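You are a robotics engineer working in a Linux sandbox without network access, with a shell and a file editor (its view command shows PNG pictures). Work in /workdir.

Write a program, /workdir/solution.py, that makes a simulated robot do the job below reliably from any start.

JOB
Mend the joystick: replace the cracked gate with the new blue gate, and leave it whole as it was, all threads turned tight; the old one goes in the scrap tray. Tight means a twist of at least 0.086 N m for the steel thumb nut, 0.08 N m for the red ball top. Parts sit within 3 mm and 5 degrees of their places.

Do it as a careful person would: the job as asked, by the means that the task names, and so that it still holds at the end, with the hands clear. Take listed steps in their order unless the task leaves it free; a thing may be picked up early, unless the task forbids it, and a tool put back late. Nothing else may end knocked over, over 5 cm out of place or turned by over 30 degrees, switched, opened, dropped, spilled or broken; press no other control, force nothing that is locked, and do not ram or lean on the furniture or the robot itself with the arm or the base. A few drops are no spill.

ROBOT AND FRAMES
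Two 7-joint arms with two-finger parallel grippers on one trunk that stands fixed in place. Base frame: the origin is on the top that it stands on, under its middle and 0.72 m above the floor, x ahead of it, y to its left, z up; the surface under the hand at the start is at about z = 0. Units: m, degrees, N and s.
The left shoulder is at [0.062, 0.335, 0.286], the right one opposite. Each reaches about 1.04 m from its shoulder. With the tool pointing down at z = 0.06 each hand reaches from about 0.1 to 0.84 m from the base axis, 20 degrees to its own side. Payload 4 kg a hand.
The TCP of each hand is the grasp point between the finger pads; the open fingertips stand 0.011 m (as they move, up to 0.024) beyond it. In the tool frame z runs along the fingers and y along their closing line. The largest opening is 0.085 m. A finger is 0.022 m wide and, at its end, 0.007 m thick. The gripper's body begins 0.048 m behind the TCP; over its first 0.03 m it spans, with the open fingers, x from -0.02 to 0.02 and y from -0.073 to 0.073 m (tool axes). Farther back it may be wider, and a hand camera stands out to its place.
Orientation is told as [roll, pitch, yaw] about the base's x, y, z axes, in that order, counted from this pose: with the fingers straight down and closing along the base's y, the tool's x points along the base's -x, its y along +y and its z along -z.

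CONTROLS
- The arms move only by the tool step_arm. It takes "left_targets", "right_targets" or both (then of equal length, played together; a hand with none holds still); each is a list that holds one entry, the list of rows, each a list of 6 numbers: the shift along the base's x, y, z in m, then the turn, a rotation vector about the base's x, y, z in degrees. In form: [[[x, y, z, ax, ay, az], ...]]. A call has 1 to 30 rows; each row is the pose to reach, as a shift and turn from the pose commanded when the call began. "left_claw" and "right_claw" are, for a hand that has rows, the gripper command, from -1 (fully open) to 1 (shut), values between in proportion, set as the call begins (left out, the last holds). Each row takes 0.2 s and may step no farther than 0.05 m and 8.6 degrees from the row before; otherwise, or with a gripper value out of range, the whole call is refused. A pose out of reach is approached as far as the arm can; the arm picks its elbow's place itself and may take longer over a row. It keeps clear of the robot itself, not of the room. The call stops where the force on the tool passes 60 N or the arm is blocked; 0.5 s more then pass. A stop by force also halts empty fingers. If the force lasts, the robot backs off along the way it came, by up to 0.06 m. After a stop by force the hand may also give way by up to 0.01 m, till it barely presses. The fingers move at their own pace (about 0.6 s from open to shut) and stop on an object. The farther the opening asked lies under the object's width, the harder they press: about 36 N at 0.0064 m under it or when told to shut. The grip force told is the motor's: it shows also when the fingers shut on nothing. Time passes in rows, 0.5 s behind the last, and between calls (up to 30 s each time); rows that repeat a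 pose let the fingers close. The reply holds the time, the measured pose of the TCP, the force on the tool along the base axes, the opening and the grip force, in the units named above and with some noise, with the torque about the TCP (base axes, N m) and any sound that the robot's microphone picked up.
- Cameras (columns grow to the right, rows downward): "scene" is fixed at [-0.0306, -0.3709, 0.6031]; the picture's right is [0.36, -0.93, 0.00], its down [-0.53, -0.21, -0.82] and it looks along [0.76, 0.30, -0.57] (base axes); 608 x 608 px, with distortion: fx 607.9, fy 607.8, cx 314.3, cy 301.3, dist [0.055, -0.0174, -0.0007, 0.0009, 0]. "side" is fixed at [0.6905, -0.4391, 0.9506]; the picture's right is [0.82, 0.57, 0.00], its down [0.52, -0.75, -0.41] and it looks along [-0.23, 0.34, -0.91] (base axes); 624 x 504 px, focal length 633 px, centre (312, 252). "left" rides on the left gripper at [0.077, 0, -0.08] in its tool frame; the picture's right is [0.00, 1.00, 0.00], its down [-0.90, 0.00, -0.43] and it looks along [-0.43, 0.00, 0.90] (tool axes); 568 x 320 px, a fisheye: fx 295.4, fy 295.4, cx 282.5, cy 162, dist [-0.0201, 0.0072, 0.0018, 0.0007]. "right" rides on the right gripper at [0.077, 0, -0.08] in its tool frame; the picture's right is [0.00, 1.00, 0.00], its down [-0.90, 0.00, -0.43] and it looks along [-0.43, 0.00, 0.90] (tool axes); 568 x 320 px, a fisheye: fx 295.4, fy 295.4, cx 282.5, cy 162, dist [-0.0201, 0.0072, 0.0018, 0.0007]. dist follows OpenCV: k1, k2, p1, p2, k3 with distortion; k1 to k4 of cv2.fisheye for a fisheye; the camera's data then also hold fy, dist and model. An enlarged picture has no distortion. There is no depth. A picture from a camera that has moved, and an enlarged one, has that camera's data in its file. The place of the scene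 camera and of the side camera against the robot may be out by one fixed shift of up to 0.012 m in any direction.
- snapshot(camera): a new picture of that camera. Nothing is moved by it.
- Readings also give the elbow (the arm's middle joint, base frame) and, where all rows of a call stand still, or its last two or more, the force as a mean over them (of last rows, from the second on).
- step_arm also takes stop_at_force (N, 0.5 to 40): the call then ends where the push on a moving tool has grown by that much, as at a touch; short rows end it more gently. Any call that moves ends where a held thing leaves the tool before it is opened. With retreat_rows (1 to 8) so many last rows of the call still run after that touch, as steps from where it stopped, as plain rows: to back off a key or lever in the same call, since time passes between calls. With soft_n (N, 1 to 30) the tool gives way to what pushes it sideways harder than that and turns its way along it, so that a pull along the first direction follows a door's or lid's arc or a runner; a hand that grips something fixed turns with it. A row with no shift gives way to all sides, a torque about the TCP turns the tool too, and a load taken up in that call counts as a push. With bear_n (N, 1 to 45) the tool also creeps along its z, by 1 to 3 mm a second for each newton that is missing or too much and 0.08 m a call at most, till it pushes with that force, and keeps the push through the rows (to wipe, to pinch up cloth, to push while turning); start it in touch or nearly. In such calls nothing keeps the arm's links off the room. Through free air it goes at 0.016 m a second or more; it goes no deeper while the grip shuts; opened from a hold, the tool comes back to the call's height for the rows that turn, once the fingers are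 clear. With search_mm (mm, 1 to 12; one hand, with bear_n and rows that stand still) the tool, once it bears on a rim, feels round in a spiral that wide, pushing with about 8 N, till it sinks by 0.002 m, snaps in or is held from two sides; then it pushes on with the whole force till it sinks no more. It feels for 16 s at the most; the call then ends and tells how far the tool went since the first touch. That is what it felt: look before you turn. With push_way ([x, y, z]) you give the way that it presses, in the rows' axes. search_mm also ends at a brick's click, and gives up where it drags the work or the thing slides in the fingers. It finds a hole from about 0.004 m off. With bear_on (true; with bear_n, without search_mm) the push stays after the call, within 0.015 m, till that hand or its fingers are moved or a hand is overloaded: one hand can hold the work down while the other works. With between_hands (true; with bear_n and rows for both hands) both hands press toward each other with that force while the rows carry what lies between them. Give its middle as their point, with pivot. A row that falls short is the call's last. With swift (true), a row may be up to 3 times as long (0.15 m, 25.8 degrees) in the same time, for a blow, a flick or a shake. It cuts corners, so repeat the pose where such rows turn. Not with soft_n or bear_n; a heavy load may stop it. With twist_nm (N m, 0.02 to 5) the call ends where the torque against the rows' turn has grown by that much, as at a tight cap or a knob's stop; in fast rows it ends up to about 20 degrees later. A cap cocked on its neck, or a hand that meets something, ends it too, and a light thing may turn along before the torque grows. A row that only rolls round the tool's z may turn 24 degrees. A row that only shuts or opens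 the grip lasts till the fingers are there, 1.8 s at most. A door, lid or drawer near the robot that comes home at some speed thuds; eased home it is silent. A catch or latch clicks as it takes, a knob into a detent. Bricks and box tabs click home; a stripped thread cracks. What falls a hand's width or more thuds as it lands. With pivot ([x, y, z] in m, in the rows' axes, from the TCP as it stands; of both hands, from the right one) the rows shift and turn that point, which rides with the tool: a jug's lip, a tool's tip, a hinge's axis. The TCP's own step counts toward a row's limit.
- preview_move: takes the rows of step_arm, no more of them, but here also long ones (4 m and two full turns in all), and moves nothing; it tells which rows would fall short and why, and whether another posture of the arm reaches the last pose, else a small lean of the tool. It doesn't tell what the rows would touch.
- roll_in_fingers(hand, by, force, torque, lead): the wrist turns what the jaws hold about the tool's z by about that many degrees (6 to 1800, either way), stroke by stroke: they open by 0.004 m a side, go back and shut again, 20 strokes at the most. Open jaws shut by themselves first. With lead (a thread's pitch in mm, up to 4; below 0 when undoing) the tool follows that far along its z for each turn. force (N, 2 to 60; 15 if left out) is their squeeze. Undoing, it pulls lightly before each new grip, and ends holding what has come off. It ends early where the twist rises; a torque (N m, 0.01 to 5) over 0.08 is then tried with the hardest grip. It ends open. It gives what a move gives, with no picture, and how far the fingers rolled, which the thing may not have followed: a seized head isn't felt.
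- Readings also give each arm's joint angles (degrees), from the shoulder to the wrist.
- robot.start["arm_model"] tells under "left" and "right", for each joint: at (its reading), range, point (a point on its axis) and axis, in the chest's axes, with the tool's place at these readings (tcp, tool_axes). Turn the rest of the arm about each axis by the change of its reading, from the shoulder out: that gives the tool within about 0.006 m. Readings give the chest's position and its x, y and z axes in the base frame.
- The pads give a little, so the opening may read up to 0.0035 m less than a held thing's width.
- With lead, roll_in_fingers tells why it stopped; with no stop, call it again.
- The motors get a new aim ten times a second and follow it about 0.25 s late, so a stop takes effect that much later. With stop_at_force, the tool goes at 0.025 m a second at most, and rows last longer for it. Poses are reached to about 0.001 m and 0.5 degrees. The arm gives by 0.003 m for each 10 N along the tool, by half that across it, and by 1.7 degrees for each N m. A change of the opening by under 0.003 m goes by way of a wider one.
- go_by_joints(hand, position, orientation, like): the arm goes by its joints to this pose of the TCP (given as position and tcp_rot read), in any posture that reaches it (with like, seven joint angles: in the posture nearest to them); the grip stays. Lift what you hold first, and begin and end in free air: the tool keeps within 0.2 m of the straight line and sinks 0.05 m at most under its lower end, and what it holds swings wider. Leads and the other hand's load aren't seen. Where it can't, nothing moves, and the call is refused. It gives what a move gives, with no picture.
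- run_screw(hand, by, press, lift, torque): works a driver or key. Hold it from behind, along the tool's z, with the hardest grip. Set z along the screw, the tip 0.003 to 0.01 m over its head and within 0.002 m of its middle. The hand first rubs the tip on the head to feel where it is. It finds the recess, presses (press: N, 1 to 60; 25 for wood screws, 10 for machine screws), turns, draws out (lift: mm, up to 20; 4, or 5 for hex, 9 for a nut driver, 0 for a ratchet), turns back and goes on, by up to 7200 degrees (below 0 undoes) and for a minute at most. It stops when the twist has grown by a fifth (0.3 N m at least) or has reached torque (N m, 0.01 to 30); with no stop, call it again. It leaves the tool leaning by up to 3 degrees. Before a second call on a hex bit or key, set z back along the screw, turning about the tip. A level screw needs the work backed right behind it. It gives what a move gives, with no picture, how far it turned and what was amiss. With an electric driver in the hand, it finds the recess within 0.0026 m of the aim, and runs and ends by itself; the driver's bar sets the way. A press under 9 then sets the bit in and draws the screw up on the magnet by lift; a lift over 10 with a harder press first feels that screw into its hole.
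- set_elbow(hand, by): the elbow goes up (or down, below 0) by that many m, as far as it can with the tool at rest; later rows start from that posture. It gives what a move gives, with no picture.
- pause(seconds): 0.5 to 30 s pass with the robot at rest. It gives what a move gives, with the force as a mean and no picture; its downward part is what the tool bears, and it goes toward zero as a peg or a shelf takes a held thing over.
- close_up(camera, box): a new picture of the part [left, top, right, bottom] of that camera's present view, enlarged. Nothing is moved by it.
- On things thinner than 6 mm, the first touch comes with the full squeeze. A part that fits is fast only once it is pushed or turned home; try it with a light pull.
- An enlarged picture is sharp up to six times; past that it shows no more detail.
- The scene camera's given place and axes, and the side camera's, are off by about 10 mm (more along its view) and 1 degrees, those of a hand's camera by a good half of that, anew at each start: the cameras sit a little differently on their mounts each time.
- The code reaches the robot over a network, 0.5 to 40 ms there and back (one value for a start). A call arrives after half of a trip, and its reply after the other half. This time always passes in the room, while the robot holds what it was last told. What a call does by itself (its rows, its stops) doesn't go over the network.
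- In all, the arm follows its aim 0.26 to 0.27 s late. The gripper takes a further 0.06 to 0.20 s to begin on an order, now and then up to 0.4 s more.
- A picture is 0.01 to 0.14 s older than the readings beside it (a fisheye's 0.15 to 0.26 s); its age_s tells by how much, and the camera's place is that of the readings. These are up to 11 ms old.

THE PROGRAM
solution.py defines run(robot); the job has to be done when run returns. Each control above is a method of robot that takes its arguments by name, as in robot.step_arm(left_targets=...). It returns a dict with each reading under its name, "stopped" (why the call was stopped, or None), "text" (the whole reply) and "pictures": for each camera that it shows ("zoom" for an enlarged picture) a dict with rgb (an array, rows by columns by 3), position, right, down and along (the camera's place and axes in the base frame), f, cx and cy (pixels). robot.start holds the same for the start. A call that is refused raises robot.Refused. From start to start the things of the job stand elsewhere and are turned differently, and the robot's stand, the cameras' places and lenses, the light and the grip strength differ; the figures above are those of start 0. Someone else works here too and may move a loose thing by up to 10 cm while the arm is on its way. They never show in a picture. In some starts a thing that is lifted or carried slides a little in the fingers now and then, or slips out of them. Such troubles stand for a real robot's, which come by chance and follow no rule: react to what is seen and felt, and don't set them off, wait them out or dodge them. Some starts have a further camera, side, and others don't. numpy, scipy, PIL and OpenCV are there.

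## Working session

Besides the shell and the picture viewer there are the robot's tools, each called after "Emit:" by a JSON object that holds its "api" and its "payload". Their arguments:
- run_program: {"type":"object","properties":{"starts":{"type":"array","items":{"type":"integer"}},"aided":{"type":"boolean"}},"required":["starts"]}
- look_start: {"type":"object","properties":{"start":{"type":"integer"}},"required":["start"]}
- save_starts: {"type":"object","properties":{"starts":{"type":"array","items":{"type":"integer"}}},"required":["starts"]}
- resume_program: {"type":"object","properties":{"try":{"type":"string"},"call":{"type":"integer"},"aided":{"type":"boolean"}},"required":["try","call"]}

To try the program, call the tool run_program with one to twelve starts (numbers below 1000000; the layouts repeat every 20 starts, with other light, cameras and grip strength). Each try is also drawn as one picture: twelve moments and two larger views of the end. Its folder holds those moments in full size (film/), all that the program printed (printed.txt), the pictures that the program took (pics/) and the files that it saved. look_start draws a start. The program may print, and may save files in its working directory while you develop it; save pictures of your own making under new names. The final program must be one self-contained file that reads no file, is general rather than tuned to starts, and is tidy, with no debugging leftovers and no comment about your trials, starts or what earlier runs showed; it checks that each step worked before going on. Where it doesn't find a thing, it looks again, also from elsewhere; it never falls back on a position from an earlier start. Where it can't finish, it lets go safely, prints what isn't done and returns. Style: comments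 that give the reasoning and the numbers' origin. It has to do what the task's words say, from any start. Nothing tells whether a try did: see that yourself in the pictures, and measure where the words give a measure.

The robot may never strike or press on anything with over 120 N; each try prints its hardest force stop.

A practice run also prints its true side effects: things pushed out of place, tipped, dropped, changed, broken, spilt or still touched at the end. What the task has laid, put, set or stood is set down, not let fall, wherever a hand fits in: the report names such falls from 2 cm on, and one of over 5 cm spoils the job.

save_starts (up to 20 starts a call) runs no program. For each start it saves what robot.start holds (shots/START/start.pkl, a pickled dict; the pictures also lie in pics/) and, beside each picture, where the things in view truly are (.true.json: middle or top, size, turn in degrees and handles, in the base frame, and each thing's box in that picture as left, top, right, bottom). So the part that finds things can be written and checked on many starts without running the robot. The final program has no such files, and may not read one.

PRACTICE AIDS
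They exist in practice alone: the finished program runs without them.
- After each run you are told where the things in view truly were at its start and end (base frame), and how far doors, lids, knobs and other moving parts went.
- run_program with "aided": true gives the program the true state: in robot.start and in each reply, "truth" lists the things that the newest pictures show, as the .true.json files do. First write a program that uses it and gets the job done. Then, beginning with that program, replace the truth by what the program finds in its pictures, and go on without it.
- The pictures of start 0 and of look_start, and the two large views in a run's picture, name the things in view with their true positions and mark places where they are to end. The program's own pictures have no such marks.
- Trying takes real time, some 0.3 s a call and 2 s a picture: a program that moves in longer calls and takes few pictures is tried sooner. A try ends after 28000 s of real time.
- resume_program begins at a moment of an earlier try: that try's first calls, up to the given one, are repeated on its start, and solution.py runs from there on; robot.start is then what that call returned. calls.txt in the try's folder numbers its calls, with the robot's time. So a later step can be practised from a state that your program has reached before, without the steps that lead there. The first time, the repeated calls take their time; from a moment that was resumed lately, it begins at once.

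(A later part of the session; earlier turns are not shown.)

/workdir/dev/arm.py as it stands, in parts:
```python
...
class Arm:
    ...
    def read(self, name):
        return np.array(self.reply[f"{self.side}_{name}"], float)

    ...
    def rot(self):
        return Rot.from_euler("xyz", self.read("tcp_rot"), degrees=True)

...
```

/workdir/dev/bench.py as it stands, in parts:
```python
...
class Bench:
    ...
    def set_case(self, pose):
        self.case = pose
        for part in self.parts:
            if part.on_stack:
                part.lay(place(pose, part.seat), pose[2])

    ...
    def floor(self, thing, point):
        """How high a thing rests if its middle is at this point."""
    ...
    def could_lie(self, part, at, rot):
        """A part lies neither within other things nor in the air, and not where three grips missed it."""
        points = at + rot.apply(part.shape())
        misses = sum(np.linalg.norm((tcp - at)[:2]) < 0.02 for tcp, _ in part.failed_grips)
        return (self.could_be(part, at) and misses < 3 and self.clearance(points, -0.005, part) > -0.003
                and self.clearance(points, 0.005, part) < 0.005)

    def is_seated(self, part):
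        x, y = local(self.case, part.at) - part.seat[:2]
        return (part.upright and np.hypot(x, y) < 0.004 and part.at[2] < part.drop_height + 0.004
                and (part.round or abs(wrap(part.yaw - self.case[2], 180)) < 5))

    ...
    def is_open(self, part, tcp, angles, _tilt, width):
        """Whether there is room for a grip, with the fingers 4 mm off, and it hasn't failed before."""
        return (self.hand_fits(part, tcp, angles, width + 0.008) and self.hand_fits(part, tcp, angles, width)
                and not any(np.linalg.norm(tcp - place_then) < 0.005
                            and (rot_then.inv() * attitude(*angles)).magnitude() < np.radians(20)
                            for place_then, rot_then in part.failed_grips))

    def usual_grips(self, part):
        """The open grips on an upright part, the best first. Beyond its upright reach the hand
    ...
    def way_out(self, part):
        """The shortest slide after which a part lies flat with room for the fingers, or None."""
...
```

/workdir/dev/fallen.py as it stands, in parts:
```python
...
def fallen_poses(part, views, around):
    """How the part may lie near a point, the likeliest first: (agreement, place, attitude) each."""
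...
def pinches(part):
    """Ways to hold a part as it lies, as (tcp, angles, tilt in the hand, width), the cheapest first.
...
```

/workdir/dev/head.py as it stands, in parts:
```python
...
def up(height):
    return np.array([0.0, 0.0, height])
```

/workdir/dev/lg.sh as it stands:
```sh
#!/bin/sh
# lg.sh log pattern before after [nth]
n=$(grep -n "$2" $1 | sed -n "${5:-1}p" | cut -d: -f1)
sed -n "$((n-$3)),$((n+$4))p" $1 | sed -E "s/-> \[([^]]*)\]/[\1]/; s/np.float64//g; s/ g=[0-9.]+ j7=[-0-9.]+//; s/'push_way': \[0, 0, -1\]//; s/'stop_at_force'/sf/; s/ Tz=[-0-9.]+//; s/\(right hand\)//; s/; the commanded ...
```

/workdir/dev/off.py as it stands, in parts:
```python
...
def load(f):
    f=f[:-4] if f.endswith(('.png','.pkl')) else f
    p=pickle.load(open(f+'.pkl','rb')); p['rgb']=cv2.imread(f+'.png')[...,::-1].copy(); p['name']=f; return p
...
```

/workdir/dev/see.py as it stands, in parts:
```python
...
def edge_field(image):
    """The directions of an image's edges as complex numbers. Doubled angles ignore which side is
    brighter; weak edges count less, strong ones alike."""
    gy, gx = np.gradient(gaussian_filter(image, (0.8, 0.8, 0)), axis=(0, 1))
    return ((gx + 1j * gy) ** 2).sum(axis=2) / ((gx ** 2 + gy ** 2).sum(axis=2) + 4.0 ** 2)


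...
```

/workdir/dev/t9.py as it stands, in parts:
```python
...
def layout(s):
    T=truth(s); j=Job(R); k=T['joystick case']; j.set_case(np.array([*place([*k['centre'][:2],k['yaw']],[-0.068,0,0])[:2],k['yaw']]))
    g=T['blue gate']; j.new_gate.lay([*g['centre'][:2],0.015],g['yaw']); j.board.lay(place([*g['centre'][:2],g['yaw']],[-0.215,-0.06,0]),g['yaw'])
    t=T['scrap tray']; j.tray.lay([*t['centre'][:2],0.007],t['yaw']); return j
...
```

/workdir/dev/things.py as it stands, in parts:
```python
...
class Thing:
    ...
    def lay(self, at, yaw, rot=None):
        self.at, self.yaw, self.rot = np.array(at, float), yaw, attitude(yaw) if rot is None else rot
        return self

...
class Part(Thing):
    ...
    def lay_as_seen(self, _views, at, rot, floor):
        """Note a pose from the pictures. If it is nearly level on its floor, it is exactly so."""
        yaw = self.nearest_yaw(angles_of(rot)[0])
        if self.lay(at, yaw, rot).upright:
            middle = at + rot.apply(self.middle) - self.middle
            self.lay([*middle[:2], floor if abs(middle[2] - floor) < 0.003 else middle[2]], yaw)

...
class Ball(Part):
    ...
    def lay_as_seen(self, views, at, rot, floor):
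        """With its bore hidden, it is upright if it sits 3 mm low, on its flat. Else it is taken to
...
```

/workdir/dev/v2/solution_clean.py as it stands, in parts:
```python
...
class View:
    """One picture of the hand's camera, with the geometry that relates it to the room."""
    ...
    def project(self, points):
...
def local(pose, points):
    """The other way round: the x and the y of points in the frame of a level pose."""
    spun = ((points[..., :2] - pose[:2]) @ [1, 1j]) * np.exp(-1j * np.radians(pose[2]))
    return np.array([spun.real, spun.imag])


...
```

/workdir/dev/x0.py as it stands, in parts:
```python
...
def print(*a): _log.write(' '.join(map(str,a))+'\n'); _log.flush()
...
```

View /tmp/a.png

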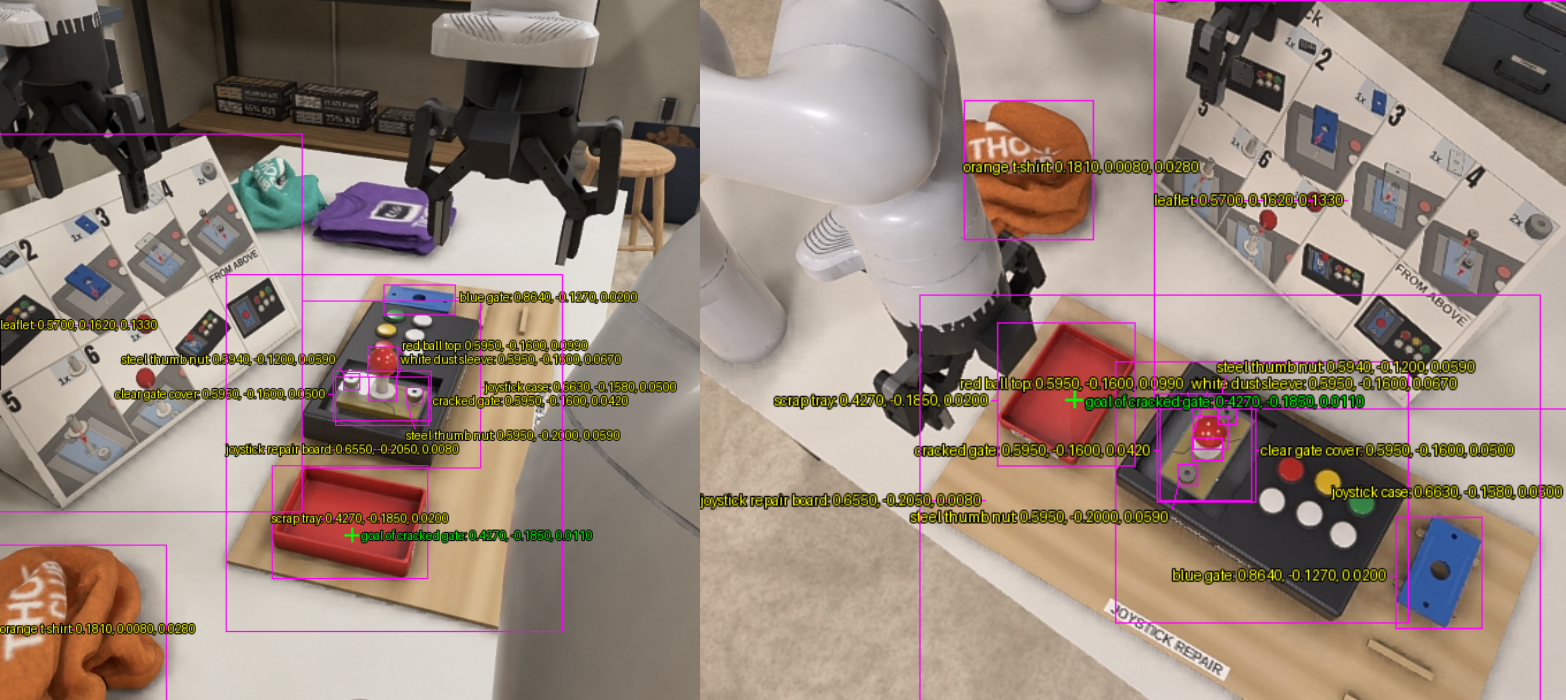

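```bash
cd /workdir; W=260 sh dev/lg.sh runs/018_start202/log.txt "^DRAG" 0 12; echo; W=260 sh dev/lg.sh runs/018_start205/log.txt "^DRAG" 0 10; echo;  W=260 sh dev/lg.sh runs/018_start201/log.txt "^PINCH" 0 14; echo; W=260 sh dev/lg.sh runs/018_start203/log.txt "did not close" 12 25
```

```text
DRAG gate cover [-0.02678953 -0.01350263  0.        ] 13 False
  t=583.1 3x[11.4, -15.8, 0.0]/20 w0.0  [519.3, -275.9, 154.1] [-0.1, -0.2, -173.3] F=[0.4, 0.1, 0.6] o=0.2 
  t=587.3 20x[0.0, 0.0, -99.6]  {sf: 3} [518.4, -276.7, 73.7] [-0.1, -0.2, -173.4] F=[-0.6, 0.8, 1.8] o=0.2 stopped in row 18 FORCE
        true clear gate cover1 [0.518, -0.278, 0.031] 55.0 50
  t=591.8 20x[-26.8, -13.5, 0.0]  {'bear_n': 6, } [496.0, -289.4, 50.9] [0.0, 0.6, -173.4] F=[2.1, -1.1, 6.5] o=0.2 
        true clear gate cover1 [0.515, -0.283, 0.034] 55.0 64
  t=593.4 5x[0.0, 0.0, 20.0]  {sf: 6} [492.4, -288.6, 66.9] [0.0, -0.1, -173.4] F=[-0.4, 0.3, 0.0] o=0.2 
        true clear gate cover1 [0.518, -0.278, 0.031] 55.0 50
  t=594.5 3x[0.0, 0.0, 84.1]   [493.6, -290.3, 150.8] [0.0, 0.0, -173.4] F=[0.7, 0.0, 0.7] o=0.2 
  t=597.6 13x[26.2, 31.2, 0.0]/90   [518.8, -258.7, 150.1] [0.0, 0.1, -83.0] F=[1.2, -0.2, 0.2] o=0.2 
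  pic p028_close_views_
  t=604.2 25x[3.7, -31.9, 5.2]/180   [521.4, -290.1, 155.9] [0.1, -0.1, 96.8] F=[-0.2, 0.0, -0.5] o=0.2 
  pic p029_close_views_

DRAG second thumb nut [-0.00886195 -0.00463312  0.        ] 4 False
  t=798.2 14x[30.1, 7.6, -0.0]/91 w0.0  [471.0, -219.1, 154.9] [0.1, 29.8, -74.4] F=[0.0, 0.1, -0.5] o=0.0 
  t=803.0 21x[0.0, 0.0, -104.4]  {sf: 3} [471.9, -219.9, 57.8] [0.1, 30.0, -74.6] F=[0.3, 0.5, 0.3] o=0.0 stopped in row 21 FORCE
        true steel thumb nut2 [0.469, -0.216, 0.021] 141.0 73
  t=807.6 20x[-8.9, -4.6, 0.0]  {'bear_n': 6, } [464.1, -225.2, 55.5] [0.3, 30.1, -74.5] F=[0.6, 0.2, 4.1] o=0.0 
        true steel thumb nut2 [0.465, -0.217, 0.021] 114.0 61
        true cracked gate1 [0.432, -0.159, 0.016] 0.0 0
        true scrap tray1 [0.433, -0.16, 0.019] 1.0 0
  t=808.9 4x[0.0, 0.0, 20.0]  {sf: 6} [463.6, -225.0, 73.5] [0.1, 29.9, -74.6] F=[0.1, 0.0, 0.8] o=0.0 
        true steel thumb nut2 [0.465, -0.217, 0.021] 109.0 59
        true cracked gate1 [0.431, -0.159, 0.016] 0.0 0

PINCH second thumb nut [ 523.9 -160.1   69.2] [189.  30.   0.] 119 0.0197
  t=2115.9 3x[6.4, 23.4, -0.0]/13 w29.7  [516.2, -161.4, 155.7] [-0.1, 29.8, -171.2] F=[0.4, -0.1, -0.7] o=28.9 
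  t=2119.4 15x[0.0, 0.0, -72.8]  {sf: 4} [517.1, -161.9, 82.6] [0.0, 29.8, -171.1] F=[-0.7, -0.6, 0.6] o=28.9 
  t=2120.5 3x[7.4, 1.2, -13.0]  {sf: 4} [524.5, -160.3, 70.2] [-0.1, 29.9, -171.1] F=[-1.4, -0.3, 1.3] o=28.9 
        true clear gate cover1 [0.577, -0.178, 0.05] 13.0 0
  t=2121.3 1x[0.0, 0.0, 2.0]  {sf: 4} [524.1, -160.4, 71.1] [0.0, 29.8, -171.1] F=[0.2, 0.0, -0.2] o=28.9 
  t=2122.0 1x[-0.1, 0.0, -2.1]  {sf: 4} [524.6, -160.0, 70.2] [-0.1, 29.9, -171.1] F=[-1.0, 0.1, 2.4] o=28.9 
  t=2123.2 1x[0.0, 0.0, 0.0] w0.0  [523.8, -159.4, 71.3] [-0.2, 30.0, -171.1] F=[-1.81, 0.29, 4.2] o=17.3 
        true clear gate cover1 [0.577, -0.179, 0.05] 13.0 0
        true steel thumb nut2 [0.535, -0.157, 0.046] 100.0 90
SPOT second thumb nut [-0.09 -0.1 ] 0.0
  t=2129.0 6x[0.0, 0.0, 28.8]  {sf: 6} [524.6, -161.1, 88.4] [-0.1, 30.0, -171.1] F=[0.8, -0.4, -0.4] o=0.1 stopped in row 6 : the held thing left the tool
        true steel thumb nut2 [0.531, -0.157, 0.047] -37.0 90
!! TROUBLE second thumb nut it slipped out of the fingers
  t=2130.0 1x[0.0, 0.0, 0.0] w9.1  [524.4, -161.2, 88.3] [-0.1, 30.0, -171.1] F=[0.14, 0.18, 0.17] o=10.1 

  t=953.2 1x[-3.8, 39.6, 0.0]/0 w29.7  [556.6, -208.6, 154.0] [0.1, 0.2, -84.8] F=[-0.1, -0.1, -0.4] o=30.0 
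  pic p054_check_case_
CASE [ 561.37 -248.33    5.35] 6 0.13
  t=956.3 6x[148.3, 142.1, 1.0]/14   [705.3, -66.4, 154.2] [0.2, 0.0, -70.3] F=[-0.2, -0.3, -0.2] o=30.0 
  pic p055_close_views_
SEARCH second thumb nut [(1.0, [715.7, -96.5, 7.0], 0.0), (0.51, [666.3, -104.8, 19.0], 0.2), (0.46, [713.5, -84.8, 7.0], -0.1)]
== take second thumb nut
  t=960.7 10x[10.6, -30.1, 0.2]/71 w29.7  [716.8, -96.4, 154.8] [0.2, 0.0, 0.5] F=[0.8, 0.1, 0.0] o=30.0 
  t=965.8 22x[0.0, 0.0, -106.1]  {sf: 4} [716.2, -95.8, 49.1] [0.1, 0.0, 0.4] F=[0.8, -0.1, 0.7] o=30.0 
        true steel thumb nut2 [0.807, -0.101, 0.013] -164.0 0
  t=966.9 3x[0.0, 0.0, -15.0]  {sf: 4} [716.3, -96.5, 33.8] [0.1, 0.0, 0.4] F=[-0.3, -0.7, -0.1] o=30.0 
  t=968.3 1x[0.0, 0.0, 0.0] w0.0  [716.3, -96.5, 33.8] [0.1, 0.0, 0.4] F=[0.14, 0.18, -0.12] o=0.2 
!! TROUBLE second thumb nut the fingers did not close on the second thumb nut
  t=969.8 1x[0.0, 0.0, 0.0] w9.2  [716.3, -96.6, 33.8] [0.1, 0.0, 0.4] F=[-0.07, 0.01, 0.12] o=9.9 
  t=971.2 4x[0.0, 0.0, 20.0]  {sf: 6} [715.8, -96.3, 54.1] [0.1, 0.0, 0.4] F=[0.2, -0.6, 0.0] o=9.9 
  t=972.4 3x[0.0, 0.0, 101.1]   [715.7, -95.8, 154.9] [0.2, 0.0, 0.4] F=[-0.7, -0.3, -0.1] o=9.9 
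  t=975.4 12x[-158.3, -112.0, 0.0]/85 w29.7  [557.9, -209.4, 154.7] [0.4, 0.1, -84.8] F=[-0.3, 0.7, 0.0] o=29.9 
  pic p056_check_case_
CASE [ 561.42 -248.45    5.35] 6 0.16
  t=977.3 1x[-0.0, 0.0, 0.1]/0 w29.7  [557.9, -209.2, 154.5] [0.3, 0.0, -84.7] F=[0.0, -0.3, -0.4] o=29.9 
  pic p057_check_case_
CASE [ 561.39 -248.47    5.37] 6 0.13
  t=980.7 6x[147.4, 142.0, 0.1]/14   [706.5, -66.5, 155.5] [0.0, 0.1, -70.3] F=[0.1, 0.0, 0.4] o=29.9 
  pic p058_close_views_
SEARCH second thumb nut [(0.98, [808.0, -101.3, 7.0], 0.0), (0.51, [666.3, -105.1, 19.0], 0.2), (0.45, [676.9, -115.1, 7.0], -0.1)]
  t=986.0 16x[82.5, -40.7, -0.0]/94   [788.1, -106.9, 155.9] [0.3, 20.1, -163.1] F=[0.6, -0.6, 0.3] o=29.9 
  pic p059_close_views_
SEARCH second thumb nut [(0.81, [807.3, -101.5, 7.0], 0.0), (0.4, [814.6, -114.7, 15.0], -0.0), (0.34, [815.0, -171.2, 15.0], 0.0)]
== take second thumb nut
  t=989.6 7x[13.6, 9.3, -0.1]/47 w29.7  [801.7, -98.1, 155.7] [-0.1, 25.0, 150.4] F=[-0.9, 0.6, 1.2] o=29.9 
  t=994.6 22x[0.0, 0.0, -105.1]  {sf: 4} [801.5, -98.0, 49.9] [0.0, 25.0, 150.6] F=[-0.1, -0.1, -0.7] o=29.9 
  t=995.8 3x[5.5, -3.1, -13.6]  {sf: 4} [806.5, -100.9, 36.7] [0.0, 25.0, 150.6] F=[0.2, -0.3, 0.4] o=29.9 
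  t=996.9 1x[0.0, 0.0, 0.0] w0.0  [806.5, -100.9, 36.8] [0.0, 25.0, 150.6] F=[0.16, 0.21, -0.02] o=19.7 
        true steel thumb nut2 [0.807, -0.101, 0.013] -165.0 0
  pic p060_measure_grasp_second
GRASP second thumb nut True [ 11.74   0.   -27.41  25.     0.  ] [ 0.44  0.02  0.21 -0.03  0.  ] 0.97
== fit second thumb nut
!! TROUBLE second thumb nut the second thumb nut is not held upright
```

```bash
cd /workdir; python3 - <<'E'
import cv2,glob,numpy as np
def g(d,n): return cv2.imread(glob.glob(f'runs/018_start{d}/p{n:03d}_*.png')[0])
import os
last=sorted(glob.glob('runs/018_start203/p[0-9]*.png'))
print([os.path.basename(l) for l in last[-22:]])
rows=[[g(202,n) for n in (25,26,27)],[g(205,n) for n in (44,45,46)],[cv2.imread(l) for l in (last[-1],last[-3],last[-4])]]
im=np.vstack([np.hstack([cv2.resize(i,(480,480)) for i in r]) for r in rows])
cv2.imwrite('/tmp/a.png',im)
E
grep -n "SEARCH scrap" runs/018_start203/log.txt | cut -c1-200
```

```text
['p115_close_views_.png', 'p116_close_views_.png', 'p117_surveys_.png', 'p118_close_views_.png', 'p119_close_views_.png', 'p120_close_views_.png', 'p121_surveys_.png', 'p122_close_views_.png', 'p123_close_views_.png', 'p124_close_views_.png', 'p125_surveys_.png', 'p126_close_views_.png', 'p127_close_views_.png', 'p128_close_views_.png', 'p129_check_case_.png', 'p130_close_views_.png', 'p131_surveys_.png', 'p132_close_views_.png', 'p133_close_views_.png', 'p134_close_views_.png', 'p135_check_case_.png', 'p136_check_stack_.png']
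33:SEARCH scrap tray [(0.75, [406.1, -166.5, 7.0], 0.2), (0.49, [420.3, -190.1, 3.8], -87.8)]
404:SEARCH scrap tray [(1.0, [406.1, -166.9, 7.1], 0.5)]
431:SEARCH scrap tray [(1.0, [406.0, -166.6, 7.1], 0.6)]
1222:SEARCH scrap tray []
1225:SEARCH scrap tray [(0.74, [406.7, -167.0, 7.0], 0.2), (0.74, [406.7, -167.1, 7.0], 0.2), (0.67, [397.6, -167.8, 11.7], 0.9)]
1228:SEARCH scrap tray []
1231:SEARCH scrap tray []
1234:SEARCH scrap tray []
1237:SEARCH scrap tray [(0.74, [406.2, -169.7, 7.0], 0.1), (0.74, [406.2, -169.7, 7.0], 0.1), (0.74, [406.2, -169.7, 7.0], 0.1)]
1240:SEARCH scrap tray []
1243:SEARCH scrap tray []
1246:SEARCH scrap tray []
1249:SEARCH scrap tray [(0.9, [408.7, -169.6, 7.0], 0.1), (0.82, [408.7, -169.9, 7.0], 0.1), (0.79, [408.7, -170.0, 7.0], 0.1)]
1252:SEARCH scrap tray []
1255:SEARCH scrap tray []
1258:SEARCH scrap tray []
1261:SEARCH scrap tray [(0.62, [407.0, -167.1, 7.8], 0.5), (0.62, [406.9, -167.1, 7.6], 0.5), (0.53, [407.0, -172.6, 7.7], -0.1)]
1264:SEARCH scrap tray []
1267:SEARCH scrap tray []
1270:SEARCH scrap tray []
1278:SEARCH scrap tray []
1281:SEARCH scrap tray [(0.75, [406.6, -167.2, 7.0], 0.2), (0.75, [406.6, -167.2, 7.0], 0.2), (0.64, [397.7, -168.2, 12.4], 1.3)]
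1284:SEARCH scrap tray []
1287:SEARCH scrap tray [(1.0, [406.0, -166.7, 7.1], 0.5)]
```

View /tmp/a.png

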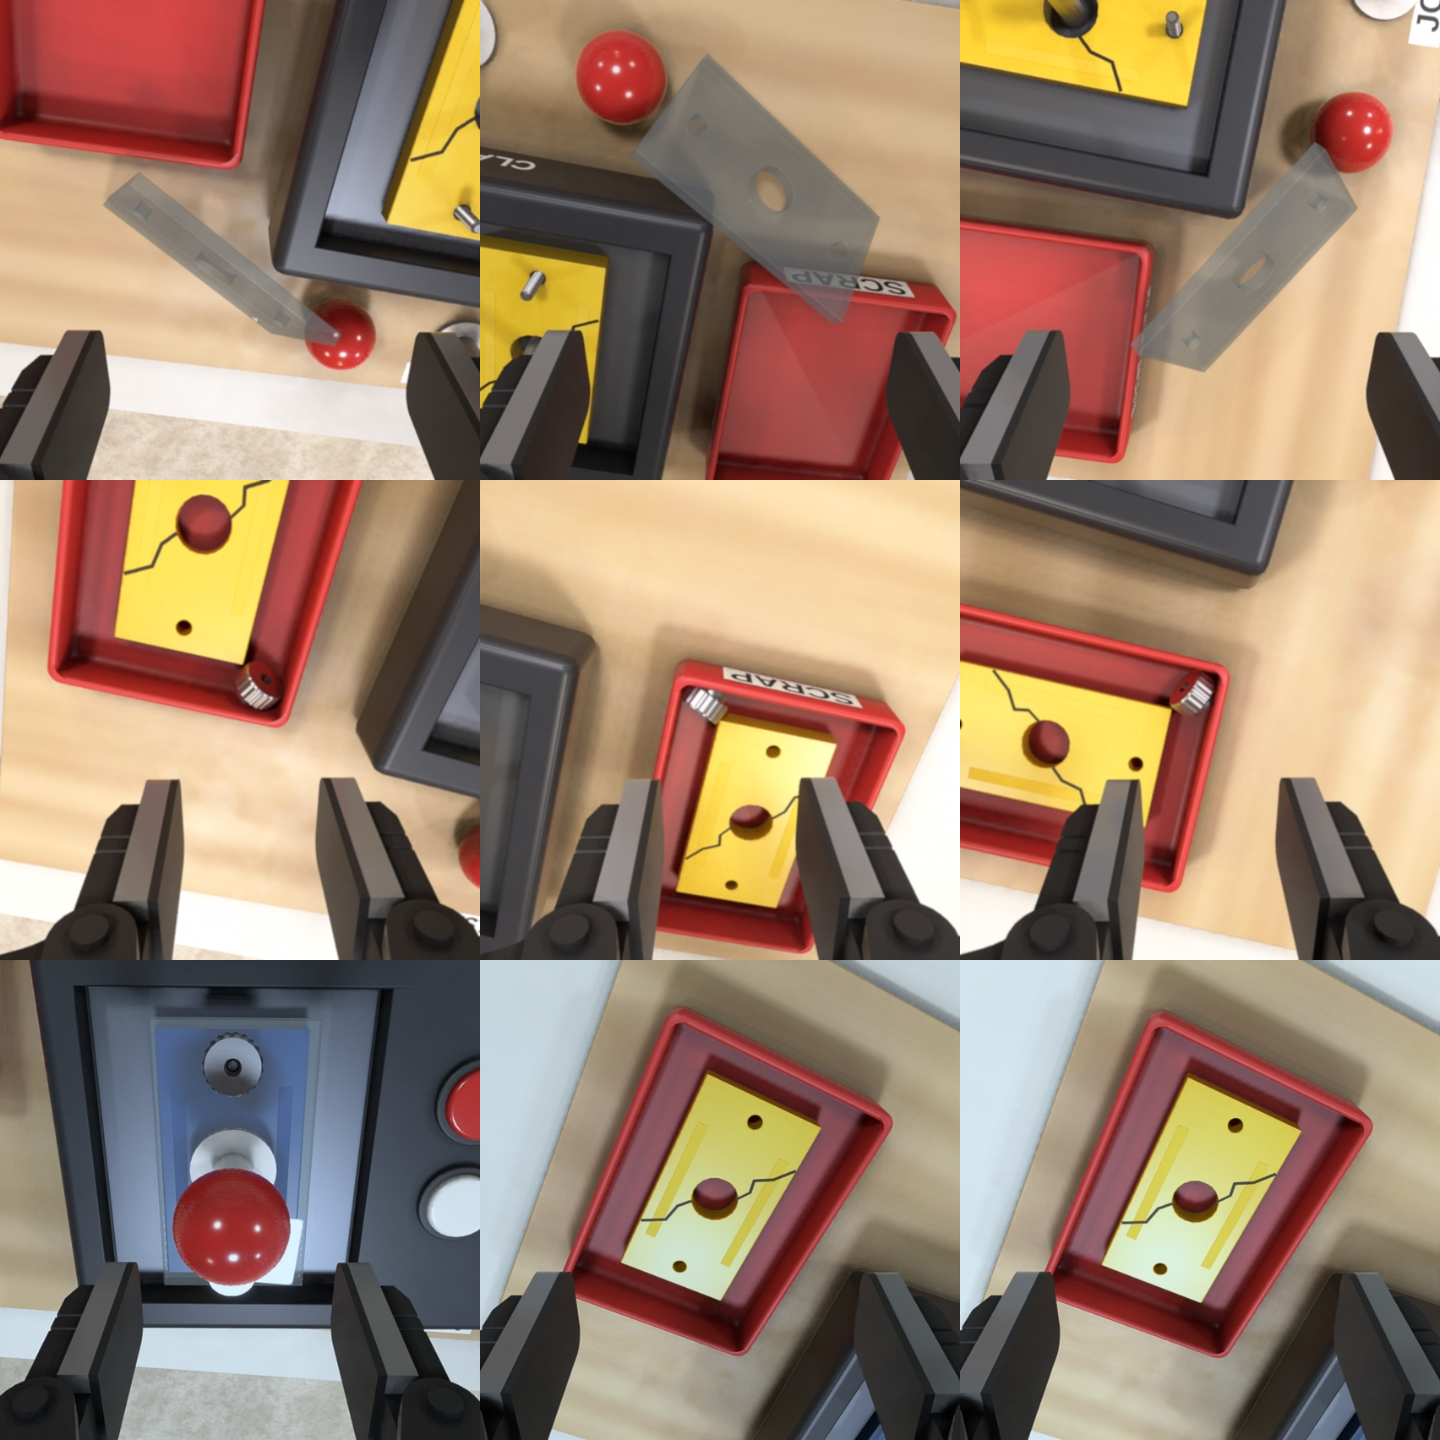

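```bash
cd /workdir; cat dev/off.py dev/t13.py dev/t9.py dev/ed.py; du -sh runs; df -h /workdir | tail -1
```

```text
import pickle,glob,sys,time
for _f in ('head','arm','see','things','fallen','bench','job'): exec(open(f'/workdir/dev/{_f}.py').read())
def load(f):
    f=f[:-4] if f.endswith(('.png','.pkl')) else f
    p=pickle.load(open(f+'.pkl','rb')); p['rgb']=cv2.imread(f+'.png')[...,::-1].copy(); p['name']=f; return p
def TT(p,n): return [t for t in p['truth'] if t['name']==n]
np.set_printoptions(suppress=True,linewidth=200)
def log(*a): pass
__name__='x'; exec(open('dev/t9.py').read())
def log(*a):
    if a[0]=='BORE': print('    ',*a)
D=pickle.load(open('dev/drops.pkl','rb'))
N={'ball':'red ball top','dust':'white dust sleeve','first':'steel thumb nut','second':'steel thumb nut','gate':'clear gate cover','cracked':'cracked gate','blue':'blue gate'}
for i,(name,tilt,*fs) in enumerate(D):
    k=name.split()[0]
    if sys.argv[1]!=('b' if k=='ball' else 'r' if k in('dust','first','second') else 'p'): continue
    P=[load(f) for f in fs]; views=[View(p,p['mount']) for p in P]; v=views[0]
    j=layout(int(fs[0].split('start')[1].split('/')[0])%20); j.set_case(P[0]['case'])
    part=[p for p in j.parts if p.name==name or p.name.split()[0]==k][0]
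    for p in j.parts[:j.parts.index(part)+1]: p.on_stack=False; p.at=np.array([0,0,0.])
    c=min((np.array(t['centre']) for t in TT(P[0],N[k])),key=lambda c:np.linalg.norm(v.project(c)-284))
    t0=time.time(); res=fallen_poses(part,views,c+[0.01,-0.015,0]); t1=time.time()
    mid=lambda at,r: at+r.apply(part.middle)
    print(i,k,tilt,'%.1f'%(t1-t0),'|'.join(f" {s:.2f} z{mid(m,r)[2]*1000:.1f} e{np.linalg.norm(mid(m,r)-c)*1000:.1f} t{np.degrees(np.arccos(r.apply(up(1))[2])):.0f} {j.could_lie(part,m,r):d} " for s,m,r in res[:4]))
    res=[r for r in res if j.could_lie(part,*r[1:])]
    if res:
        part.lay_as_seen(views,*res[0][1:],j.floor(part,res[0][1])); t0=time.time()
        g=j.usual_grips(part); pin=next((g for g in pinches(part) if j.is_open(part,*g)),None)
        print('      case',np.round(local(j.case,part.at)*1000),'tilt %.0f'%np.degrees(np.arccos(part.rot.apply(up(1))[2])),'seated',j.is_seated(part),'usual',len(g),'pinch',pin and (np.round(pin[1]).tolist(),round(pin[2]),pin[3]),'' if g or pin else ('drag',j.way_out(part)),'%.1fs'%(time.time()-t0))
exec(open('dev/off.py').read())
sys.path.insert(0,'.'); from truth import truth
class R: start=pickle.load(open('shots/0/start.pkl','rb'))
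def layout(s):
    T=truth(s); j=Job(R); k=T['joystick case']; j.set_case(np.array([*place([*k['centre'][:2],k['yaw']],[-0.068,0,0])[:2],k['yaw']]))
    g=T['blue gate']; j.new_gate.lay([*g['centre'][:2],0.015],g['yaw']); j.board.lay(place([*g['centre'][:2],g['yaw']],[-0.215,-0.06,0]),g['yaw'])
    t=T['scrap tray']; j.tray.lay([*t['centre'][:2],0.007],t['yaw']); return j
if __name__=='__main__':
  for s in range(20):
    j=layout(s); t0=time.time(); g=j.usual_grips(j.new_gate)
    out=f'{s:2d} blue {[w[2] for w in g]} far {not can_come_down_on(j.new_gate.at,[0]):d} vp {len(j.viewpoints(j.new_gate.at))} {len(j.viewpoints(j.tray.at))}'
    def sd(spot,yaw): j.held.lay(spot,yaw); j.held.astray=False; j.held=None
    j.set_down=sd
    for p in (j.ball,j.sleeve,*j.nuts,j.cover,j.new_gate):
        p.on_stack=False; p.astray=True; j.held=p; j.arm.load=p.width; j.grasp=np.array([0,0,-p.hold-tip_length(p.width),0,0])
        try:
            j.put_aside(p); b=local(j.board.pose,p.at)*1000; g=j.usual_grips(p)
            out+=f' | {j.room(p,p.at[None],p.yaw)[0]*1000:3.0f} {b[0]:4.0f} {b[1]:4.0f} {p.yaw-j.board.yaw:3.0f} g{len(g)} v{len(j.viewpoints(p.at))}'
        except Unfinished as e: out+=' | none'
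    print(out,'%.1fs'%(time.time()-t0))
def sub(f,a,b):
    f='/workdir/dev/'+f; s=open(f).read(); assert s.count(a)==1,(f,a,s.count(a)); open(f,'w').write(s.replace(a,b))
def between(f,a,b,new):
    f='/workdir/dev/'+f; s=open(f).read(); assert s.count(a)==1,(f,a,s.count(a)); i=s.index(a); j=s.index(b,i); open(f,'w').write(s[:i]+new+s[j:])
3.1G	runs
/dev/vda        252G  4.6G   77G   6% /
```

```bash
cd /workdir; cat > dev/t14.py <<'E'
# collect fallen-part sightings from runs into dev/falls.pkl
import sys,re,glob,pickle,ast,numpy as np
N={'ball':'red ball','dust':'white dust','first':'steel','second':'steel','gate':'clear','cracked':'cracked','blue':'blue'}
out=[]
for d in sorted(sum((glob.glob(p) for p in sys.argv[1:]),[])):
    T={}; pics=[]; last={}
    for l in open(d+'/log.txt'):
        if l.startswith('        true'):
            k=l.split('[')[0].strip()[5:]; r=l.split(k)[1].strip(); c=ast.literal_eval(r[:r.index(']')+1]); y,t=r[r.index(']')+1:].split()
            T[k]=(np.array(c),None if y=='None' else float(y),None if t=='None' else float(t))
        if l.startswith('  pic'): pics.append(d+'/'+l.split()[1])
        if l.startswith('FALLEN'):
            name=l[7:l.index('[')].strip(); pt=np.array([float(x) for x in l[l.index('[')+1:l.index(']')].split()])/1000
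            key=N[name.split()[0]]; k=min((k for k in T if k.startswith(key)),key=lambda k:np.linalg.norm((T[k][0]-pt)[:2]))
            if np.linalg.norm((T[k][0]-pt)[:2])<0.03 and all('close_views' in p for p in pics[-3:]):
                sig=(name,tuple(np.round(T[k][0],3)),T[k][2])
                last[sig]=last.get(sig,0)+1
                if last[sig]<=2: out.append(dict(run=d,name=name,key=k,point=pt,pics=pics[-3:],T=dict(T)))
pickle.dump(out,open('dev/falls.pkl','wb')); print(len(out))
E
python3 dev/t14.py 'runs/018_*'
cat > dev/t15.py <<'E'
__name__='x'; exec(open('dev/t9.py').read())
def log(*a):
    if a[0]=='BORE': print('    ',*a)
D=pickle.load(open('dev/falls.pkl','rb'))
def bench(c):
    P=[load(f) for f in c['pics']]; views=[View(p,p['mount']) for p in P]; T=c['T']
    j=layout(int(c['run'].split('start')[1])%20); j.set_case(P[0]['case'])
    part=[p for p in j.parts if p.name==c['name']][0]
    steel=[k for k in T if k.startswith('steel') and k!=c['key']]
    for p in j.parts:
        if p is part: p.on_stack=False; p.astray=True; p.at=c['point'].copy(); continue
        key={'ball':'red ball','dust':'white dust','gate':'clear','cracked':'cracked','blue':'blue'}.get(p.name.split()[0])
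        k=steel.pop() if key is None and steel else next((k for k in T if key and k.startswith(key)),None)
        if k: p.lay(T[k][0]-up(p.size[2]/2),T[k][1] or 0); p.on_stack=j.is_seated(p)
    return j,part,views
sel=sys.argv[1] if len(sys.argv)>1 else 'brp'
for i,c in enumerate(D):
    k=c['name'].split()[0]
    if ('b' if k=='ball' else 'r' if k in('dust','first','second') else 'p') not in sel and str(i) not in sel.split(','): continue
    j,part,views=bench(c); tc,ty,tilt=c['T'][c['key']]
    t0=time.time(); res=j.fallen_poses(part,views,c['point']) if hasattr(j,'fallen_poses') else fallen_poses(part,views,c['point']); t1=time.time()
    mid=lambda at,r: at+r.apply(part.middle)
    print(i,c['run'][-3:],k,'true t%d z%.0f'%(tilt,tc[2]*1000),'%.1fs'%(t1-t0),'|'.join(f" {s:.2f} z{mid(m,r)[2]*1000:.1f} e{np.linalg.norm(mid(m,r)-tc)*1000:.1f} t{np.degrees(np.arccos(r.apply(up(1))[2])):.0f} {j.could_lie(part,m,r):d} " for s,m,r in res[:4]))
    res=[r for r in res if j.could_lie(part,*r[1:])]
    if res:
        part.lay_as_seen(views,*res[0][1:],j.floor(part,res[0][1])); t0=time.time()
        g=j.usual_grips(part); pin=None if g else next((g for g in pinches(part) if j.is_open(part,*g)),None)
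        print('      case',np.round(local(j.case,part.at+part.rot.apply(part.middle))*1000),'z%.1f'%((part.at+part.rot.apply(part.middle))[2]*1000),'tilt %.0f'%np.degrees(np.arccos(part.rot.apply(up(1))[2])),'seated',j.is_seated(part),'usual',len(g),'pinch',pin and (np.round(pin[1]).tolist(),round(pin[2]),pin[3]),'' if g or pin else ('drag',j.way_out(part)),'%.1fs'%(time.time()-t0))
E
(OMP_NUM_THREADS=1 python3 dev/t15.py r > /tmp/r.txt 2>&1 & OMP_NUM_THREADS=1 python3 dev/t15.py bp > /tmp/p.txt 2>&1; wait); cat /tmp/r.txt /tmp/p.txt | cut -c1-200
```

```text
39
/workdir/dev/t15.py:28: RuntimeWarning: invalid value encountered in arccos
  print('      case',np.round(local(j.case,part.at+part.rot.apply(part.middle))*1000),'z%.1f'%((part.at+part.rot.apply(part.middle))[2]*1000),'tilt %.0f'%np.degrees(np.arccos(part.rot.apply(up(1))[2])
0 200 dust true t0 z67 15.3s  0.88 z68.0 e1.2 t0 1 | 0.88 z67.8 e1.0 t0 1 | 0.84 z67.1 e0.9 t1 1 | 0.63 z42.9 e24.1 t177 0 
      case [ 25. -27.] z67.0 tilt 0 seated False usual 6 pinch None  0.1s
6 201 dust true t4 z66 13.1s  0.90 z66.7 e0.8 t4 1 | 0.90 z66.7 e0.8 t4 1 | 0.90 z66.7 e0.9 t4 1 | 0.87 z66.2 e1.1 t5 1 
      case [ 35. -67.] z64.0 tilt 0 seated False usual 12 pinch None  0.1s
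7 201 second true t90 z47 10.7s  0.56 z32.5 e16.6 t93 0 | 0.47 z48.3 e1.4 t156 1 | 0.48 z34.5 e20.8 t88 0 | 0.44 z48.7 e1.7 t150 1 
      case [-36.  28.] z48.3 tilt 156 seated False usual 0 pinch None ('drag', None) 4.5s
8 201 second true t90 z47 11.9s  0.53 z32.5 e14.6 t91 0 | 0.54 z40.6 e11.5 t93 0 | 0.46 z40.3 e11.4 t79 0 | 0.41 z51.4 e4.4 t153 1 
      case [-36.  28.] z51.4 tilt 153 seated False usual 0 pinch None ('drag', None) 3.9s
9 201 second true t90 z47 12.8s  0.51 z47.6 e50.6 t2 0 | 0.51 z47.6 e50.7 t3 0 | 0.50 z47.0 e50.0 t4 0 | 0.49 z46.8 e49.8 t7 0 
      case [-36.  30.] z47.6 tilt 156 seated False usual 0 pinch None ('drag', None) 3.3s
10 201 second true t90 z47 11.9s  0.46 z46.8 e1.1 t99 1 | 0.50 z47.2 e50.6 t3 0 | 0.50 z46.7 e50.3 t3 0 | 0.42 z48.6 e2.2 t164 1 
      case [-40.  30.] z46.8 tilt 99 seated False usual 0 pinch None ('drag', None) 2.0s
15 203 first true t0 z13 13.2s  0.91 z13.5 e1.3 t4 1 | 0.91 z13.4 e1.3 t6 1 | 0.91 z13.1 e1.6 t11 1 | 0.91 z13.4 e1.3 t8 1 
      case [116. 127.] z13.0 tilt 0 seated False usual 12 pinch None  0.2s
16 203 second true t26 z58 20.6s  0.81 z58.3 e0.5 t22 1 | 0.81 z58.4 e0.5 t22 1 | 0.81 z58.5 e0.6 t22 1 | 0.79 z58.2 e0.3 t20 1 
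      case [19. 57.] z58.3 tilt 22 seated False usual 0 pinch ([-85.0, 0.0, 0.0], 22, 0.0197)  0.3s
17 203 second true t0 z13 12.1s  0.92 z13.1 e52.3 t9 0 | 0.92 z13.4 e52.4 t9 0 | 0.92 z13.4 e52.3 t8 0 | 0.92 z13.5 e52.2 t5 0 
      case [167. 139.] z13.0 tilt 0 seated False usual 11 pinch None  0.2s
19 203 second true t0 z13 15.0s  0.92 z14.2 e52.5 t7 0 | 0.92 z14.2 e52.1 t4 0 | 0.91 z14.2 e52.1 t5 0 | 0.88 z13.7 e52.5 t3 0 
      case [167. 139.] z13.0 tilt 0 seated False usual 10 pinch None  0.2s
20 203 second true t0 z63 21.1s  0.83 z63.5 e0.8 t4 1 | 0.83 z63.5 e0.7 t4 1 | 0.83 z63.6 e0.7 t4 1 | 0.83 z63.4 e0.7 t4 1 
      case [-0. 40.] z63.8 tilt nan seated True usual 8 pinch None  0.1s
21 203 dust true t33 z73 12.0s  0.86 z72.9 e0.4 t33 1 | 0.86 z72.8 e0.4 t33 1 | 0.85 z72.9 e0.4 t33 1 | 0.56 z51.7 e24.9 t150 0 
      case [21. 31.] z72.9 tilt 33 seated False usual 0 pinch ([-25.0, 0.0, 0.0], -33, 0.0152)  0.1s
22 203 dust true t0 z21 11.0s  0.91 z22.2 e1.4 t1 1 | 0.91 z22.1 e1.3 t1 1 | 0.90 z22.3 e1.5 t1 1 | 0.77 z-3.3 e24.4 t176 0 
      case [ 34. 134.] z21.0 tilt 0 seated False usual 12 pinch None  0.1s
26 205 second true t0 z59 8.8s  0.89 z59.3 e0.8 t8 1 | 0.88 z59.2 e0.7 t8 1 | 0.88 z59.0 e0.4 t5 1 | 0.88 z59.3 e0.8 t9 1 
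      case [-26.  18.] z59.0 tilt 0 seated False usual 6 pinch None  0.1s
27 205 second true t70 z21 9.7s  0.61 z22.1 e1.5 t72 1 | 0.54 z21.5 e66.4 t22 0 | 0.57 z18.7 e68.2 t23 0 | 0.48 z18.1 e66.7 t141 0 
      case [-116.  -67.] z22.1 tilt 72 seated False usual 0 pinch None ('drag', array([-0.00881303, -0.00472552,  0.        ])) 1.1s
28 205 second true t59 z21 11.0s  0.59 z21.3 e0.4 t63 1 | 0.58 z21.8 e0.8 t61 1 | 0.57 z21.4 e0.5 t62 1 | 0.38 z24.9 e4.0 t118 1 
      case [-121.  -67.] z21.3 tilt 63 seated False usual 0 pinch None ('drag', array([-0.00881303, -0.00472552,  0.        ])) 1.5s
29 205 second true t51 z21 12.3s  0.61 z20.9 e0.2 t54 1 | 0.60 z21.5 e0.7 t53 1 | 0.57 z21.2 e0.3 t55 1 | 0.43 z19.1 e66.5 t141 0 
      case [-124.  -67.] z20.9 tilt 54 seated False usual 0 pinch None ('drag', array([-0.00526955, -0.00849893,  0.        ])) 1.7s
30 205 second true t51 z21 14.8s  0.61 z21.9 e0.9 t52 1 | 0.60 z21.2 e0.3 t54 1 | 0.56 z21.0 e0.2 t55 1 | 0.53 z21.2 e66.3 t27 0 
      case [-124.  -67.] z21.9 tilt 52 seated False usual 0 pinch None ('drag', array([-0.00527408, -0.00849612,  0.        ])) 1.4s
36 207 second true t0 z63 11.5s  0.83 z63.5 e1.0 t9 1 | 0.83 z63.6 e0.8 t4 1 | 0.83 z63.9 e1.0 t2 1 | 0.82 z63.6 e0.7 t2 1 
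      case [-0. 41.] z63.8 tilt 0 seated True usual 10 pinch None  0.1s
37 207 first true t90 z47 13.7s  0.74 z59.0 e41.9 t2 0 | 0.74 z58.9 e41.9 t4 0 | 0.74 z59.0 e41.9 t3 0 | 0.73 z59.0 e42.0 t4 0 
      case [-40.  33.] z45.1 tilt 82 seated False usual 0 pinch ([-9.0, 0.0, 0.0], 0, np.float64(0.012))  1.4s
38 207 first true t90 z47 11.2s  0.83 z58.8 e41.9 t3 0 | 0.82 z58.8 e41.9 t2 0 | 0.82 z59.0 e41.9 t1 0 | 0.84 z58.8 e41.9 t4 0 
      case [-39.  33.] z49.5 tilt 167 seated False usual 0 pinch ([-181.0, 30.0, 0.0], -140, 0.0197)  2.3s
1 200 gate true t0 z54 13.4s  0.70 z54.3 e0.6 t0 1 | 0.61 z51.6 e2.5 t4 0 | 0.59 z52.7 e1.4 t3 1 | 0.37 z16.3 e50.7 t71 0 
      case [ -2. -36.] z54.3 tilt 0 seated False usual 0 pinch ([-169.0, 0.0, 0.0], 0, 0.058)  0.1s
2 200 gate true t0 z10 12.8s  0.76 z10.4 e0.4 t1 1 | 0.75 z10.5 e0.5 t0 1 | 0.74 z9.1 e1.0 t4 0 | 0.73 z5.3 e4.7 t1 0 
      case [  10. -155.] z10.0 tilt 0 seated False usual 2 pinch None  0.0s
3 200 cracked true t17 z50 12.3s  0.86 z50.6 e0.7 t19 1 | 0.86 z50.6 e0.7 t18 1 | 0.86 z50.6 e0.7 t18 1 | 0.86 z50.6 e0.7 t18 1 
      case [-32.  -4.] z50.6 tilt 19 seated False usual 0 pinch None ('drag', None) 0.8s
4 200 cracked true t17 z50 11.9s  0.86 z50.5 e0.6 t19 1 | 0.86 z50.6 e0.7 t18 1 | 0.86 z50.6 e0.7 t18 1 | 0.86 z50.8 e0.9 t18 1 
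      case [-32.  -4.] z50.5 tilt 19 seated False usual 0 pinch None ('drag', None) 0.8s
5 201 ball true t0 z23 0.8s  0.90 z22.8 e0.6 t18 1 
     BORE 0.24 [-0.54  0.84  0.05]
      case [  -5. -105.] z22.8 tilt 93 seated False usual 0 pinch ([126.0, -25.0, 0.0], 68, 0.035)  0.2s
11 202 ball true t0 z23 0.6s  0.91 z22.7 e1.4 t80 1 
     BORE 0.03 [0.12 0.99 0.07]
      case [ -22. -117.] z21.5 tilt 0 seated False usual 6 pinch None  0.1s
12 202 gate true t52 z32 14.4s  0.57 z32.2 e0.4 t53 1 | 0.44 z4.8 e55.4 t73 0 | 0.40 z-5.5 e89.3 t53 0 | 0.39 z38.6 e55.2 t71 1 
      case [-88. -89.] z32.2 tilt 53 seated False usual 0 pinch None ('drag', array([-0.02678716, -0.01350734,  0.        ])) 0.4s
13 202 gate true t50 z31 13.2s  0.44 z-5.6 e85.4 t59 0 | 0.39 z6.9 e60.2 t85 0 | 0.37 z36.9 e70.6 t78 1 | 0.32 z24.9 e82.3 t62 0 
      case [-140.  -43.] z36.9 tilt 78 seated False usual 0 pinch None ('drag', None) 0.6s
14 202 gate true t50 z31 12.9s  0.39 z38.0 e69.8 t77 1 | 0.40 z-3.5 e79.1 t76 0 | 0.35 z22.9 e79.0 t62 0 | 0.35 z35.2 e88.2 t86 1 
      case [-139.  -43.] z38.0 tilt 77 seated False usual 0 pinch None ('drag', array([ 0.0088692 , -0.00461924,  0.        ])) 0.4s
18 203 gate true t0 z10 20.7s  0.81 z10.3 e0.6 t1 1 | 0.81 z10.3 e0.6 t1 1 | 0.78 z7.3 e2.8 t5 0 | 0.78 z7.4 e2.6 t4 0 
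      case [-135.  -38.] z10.0 tilt 0 seated False usual 2 pinch None  0.0s
23 203 ball true t0 z23 1.1s  0.95 z22.8 e0.6 t24 1 | 0.53 z7.6 e19.1 t18 0 
     BORE 0.0 [-0.86 -0.33  0.39]
      case [ 86. 132.] z21.5 tilt 0 seated False usual 12 pinch None  0.1s
24 204 ball true t122 z64 1.2s  0.94 z65.5 e1.8 t7 1 
     BORE 0.38 [0.87 0.12 0.47]
      case [-41.  -3.] z65.5 tilt 118 seated False usual 0 pinch ([11.0, -25.0, 0.0], 93, 0.035)  0.5s
25 204 ball true t39 z25 1.2s  0.91 z25.1 e0.5 t10 1 
     BORE 0.0 [-0.92 -0.02  0.4 ]
      case [ -15. -121.] z25.1 tilt 90 seated False usual 0 pinch ([56.0, -25.0, 0.0], 65, 0.035)  0.4s
31 206 ball true t0 z23 1.0s  0.94 z23.3 e0.6 t8 1 | 0.44 z5.7 e22.5 t13 0 
     BORE 0.0 [-0.92 -0.14  0.37]
      case [-131.  -98.] z23.3 tilt 90 seated False usual 0 pinch ([62.0, -25.0, 0.0], 65, 0.035)  0.3s
32 207 ball true t0 z23 1.2s  0.95 z22.8 e0.6 t4 1 | 0.40 z-0.7 e29.3 t7 0 
     BORE 0.0 [-0.86  0.22  0.46]
      case [ 74. 173.] z21.5 tilt 0 seated False usual 2 pinch None  0.1s
33 207 gate true t0 z10 16.7s  0.78 z10.3 e0.4 t1 1 | 0.78 z10.4 e0.4 t0 1 | 0.72 z8.6 e1.7 t2 1 | 0.37 z39.6 e80.3 t85 1 
      case [-134. -116.] z10.0 tilt 0 seated False usual 2 pinch None  0.0s
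34 207 blue true t0 z20 21.0s  0.89 z20.2 e0.5 t0 1 | 0.89 z20.0 e0.5 t1 1 | 0.89 z20.1 e0.5 t1 1 | 0.89 z19.7 e0.8 t2 1 
      case [253. 125.] z20.0 tilt 0 seated False usual 1 pinch None  0.0s
35 207 gate true t0 z10 15.9s  0.78 z10.6 e0.6 t1 1 | 0.77 z10.6 e0.6 t1 1 | 0.77 z10.5 e0.5 t2 1 | 0.49 z-2.2 e79.6 t67 0 
      case [-131. -110.] z10.0 tilt 0 seated False usual 2 pinch None  0.0s
```

```bash
cd /workdir; cat > dev/t16.py <<'E'
import sys; sys.argv=['x','none']; exec(open('dev/t15.py').read())
rows=[]
for i in (7,10,37,38,27):
    c=D[i]; j,part,views=bench(c); tc,ty,tilt=c['T'][c['key']]
    row=[]
    for v in views:
        px=v.project(tc).astype(int); s=55
        im=np.pad(v.rgb,((s,s),(s,s),(0,0)))[px[1]:px[1]+2*s,px[0]:px[0]+2*s]
        f=edge_field(1.5*cv2.GaussianBlur(im,(0,0),0.8))
        hsv=np.dstack([(np.angle(f)%(2*np.pi))/(2*np.pi)*180,np.full(f.shape,255),abs(f)*255]).astype(np.uint8)
        row+= [cv2.resize(im[...,::-1].astype(np.uint8),(260,260),interpolation=cv2.INTER_CUBIC),cv2.resize(cv2.cvtColor(hsv,cv2.COLOR_HSV2BGR),(260,260))]
    rows.append(np.hstack(row))
cv2.imwrite('/tmp/a.png',np.vstack(rows))
E
python3 dev/t16.py
```

```text
(no output)
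```

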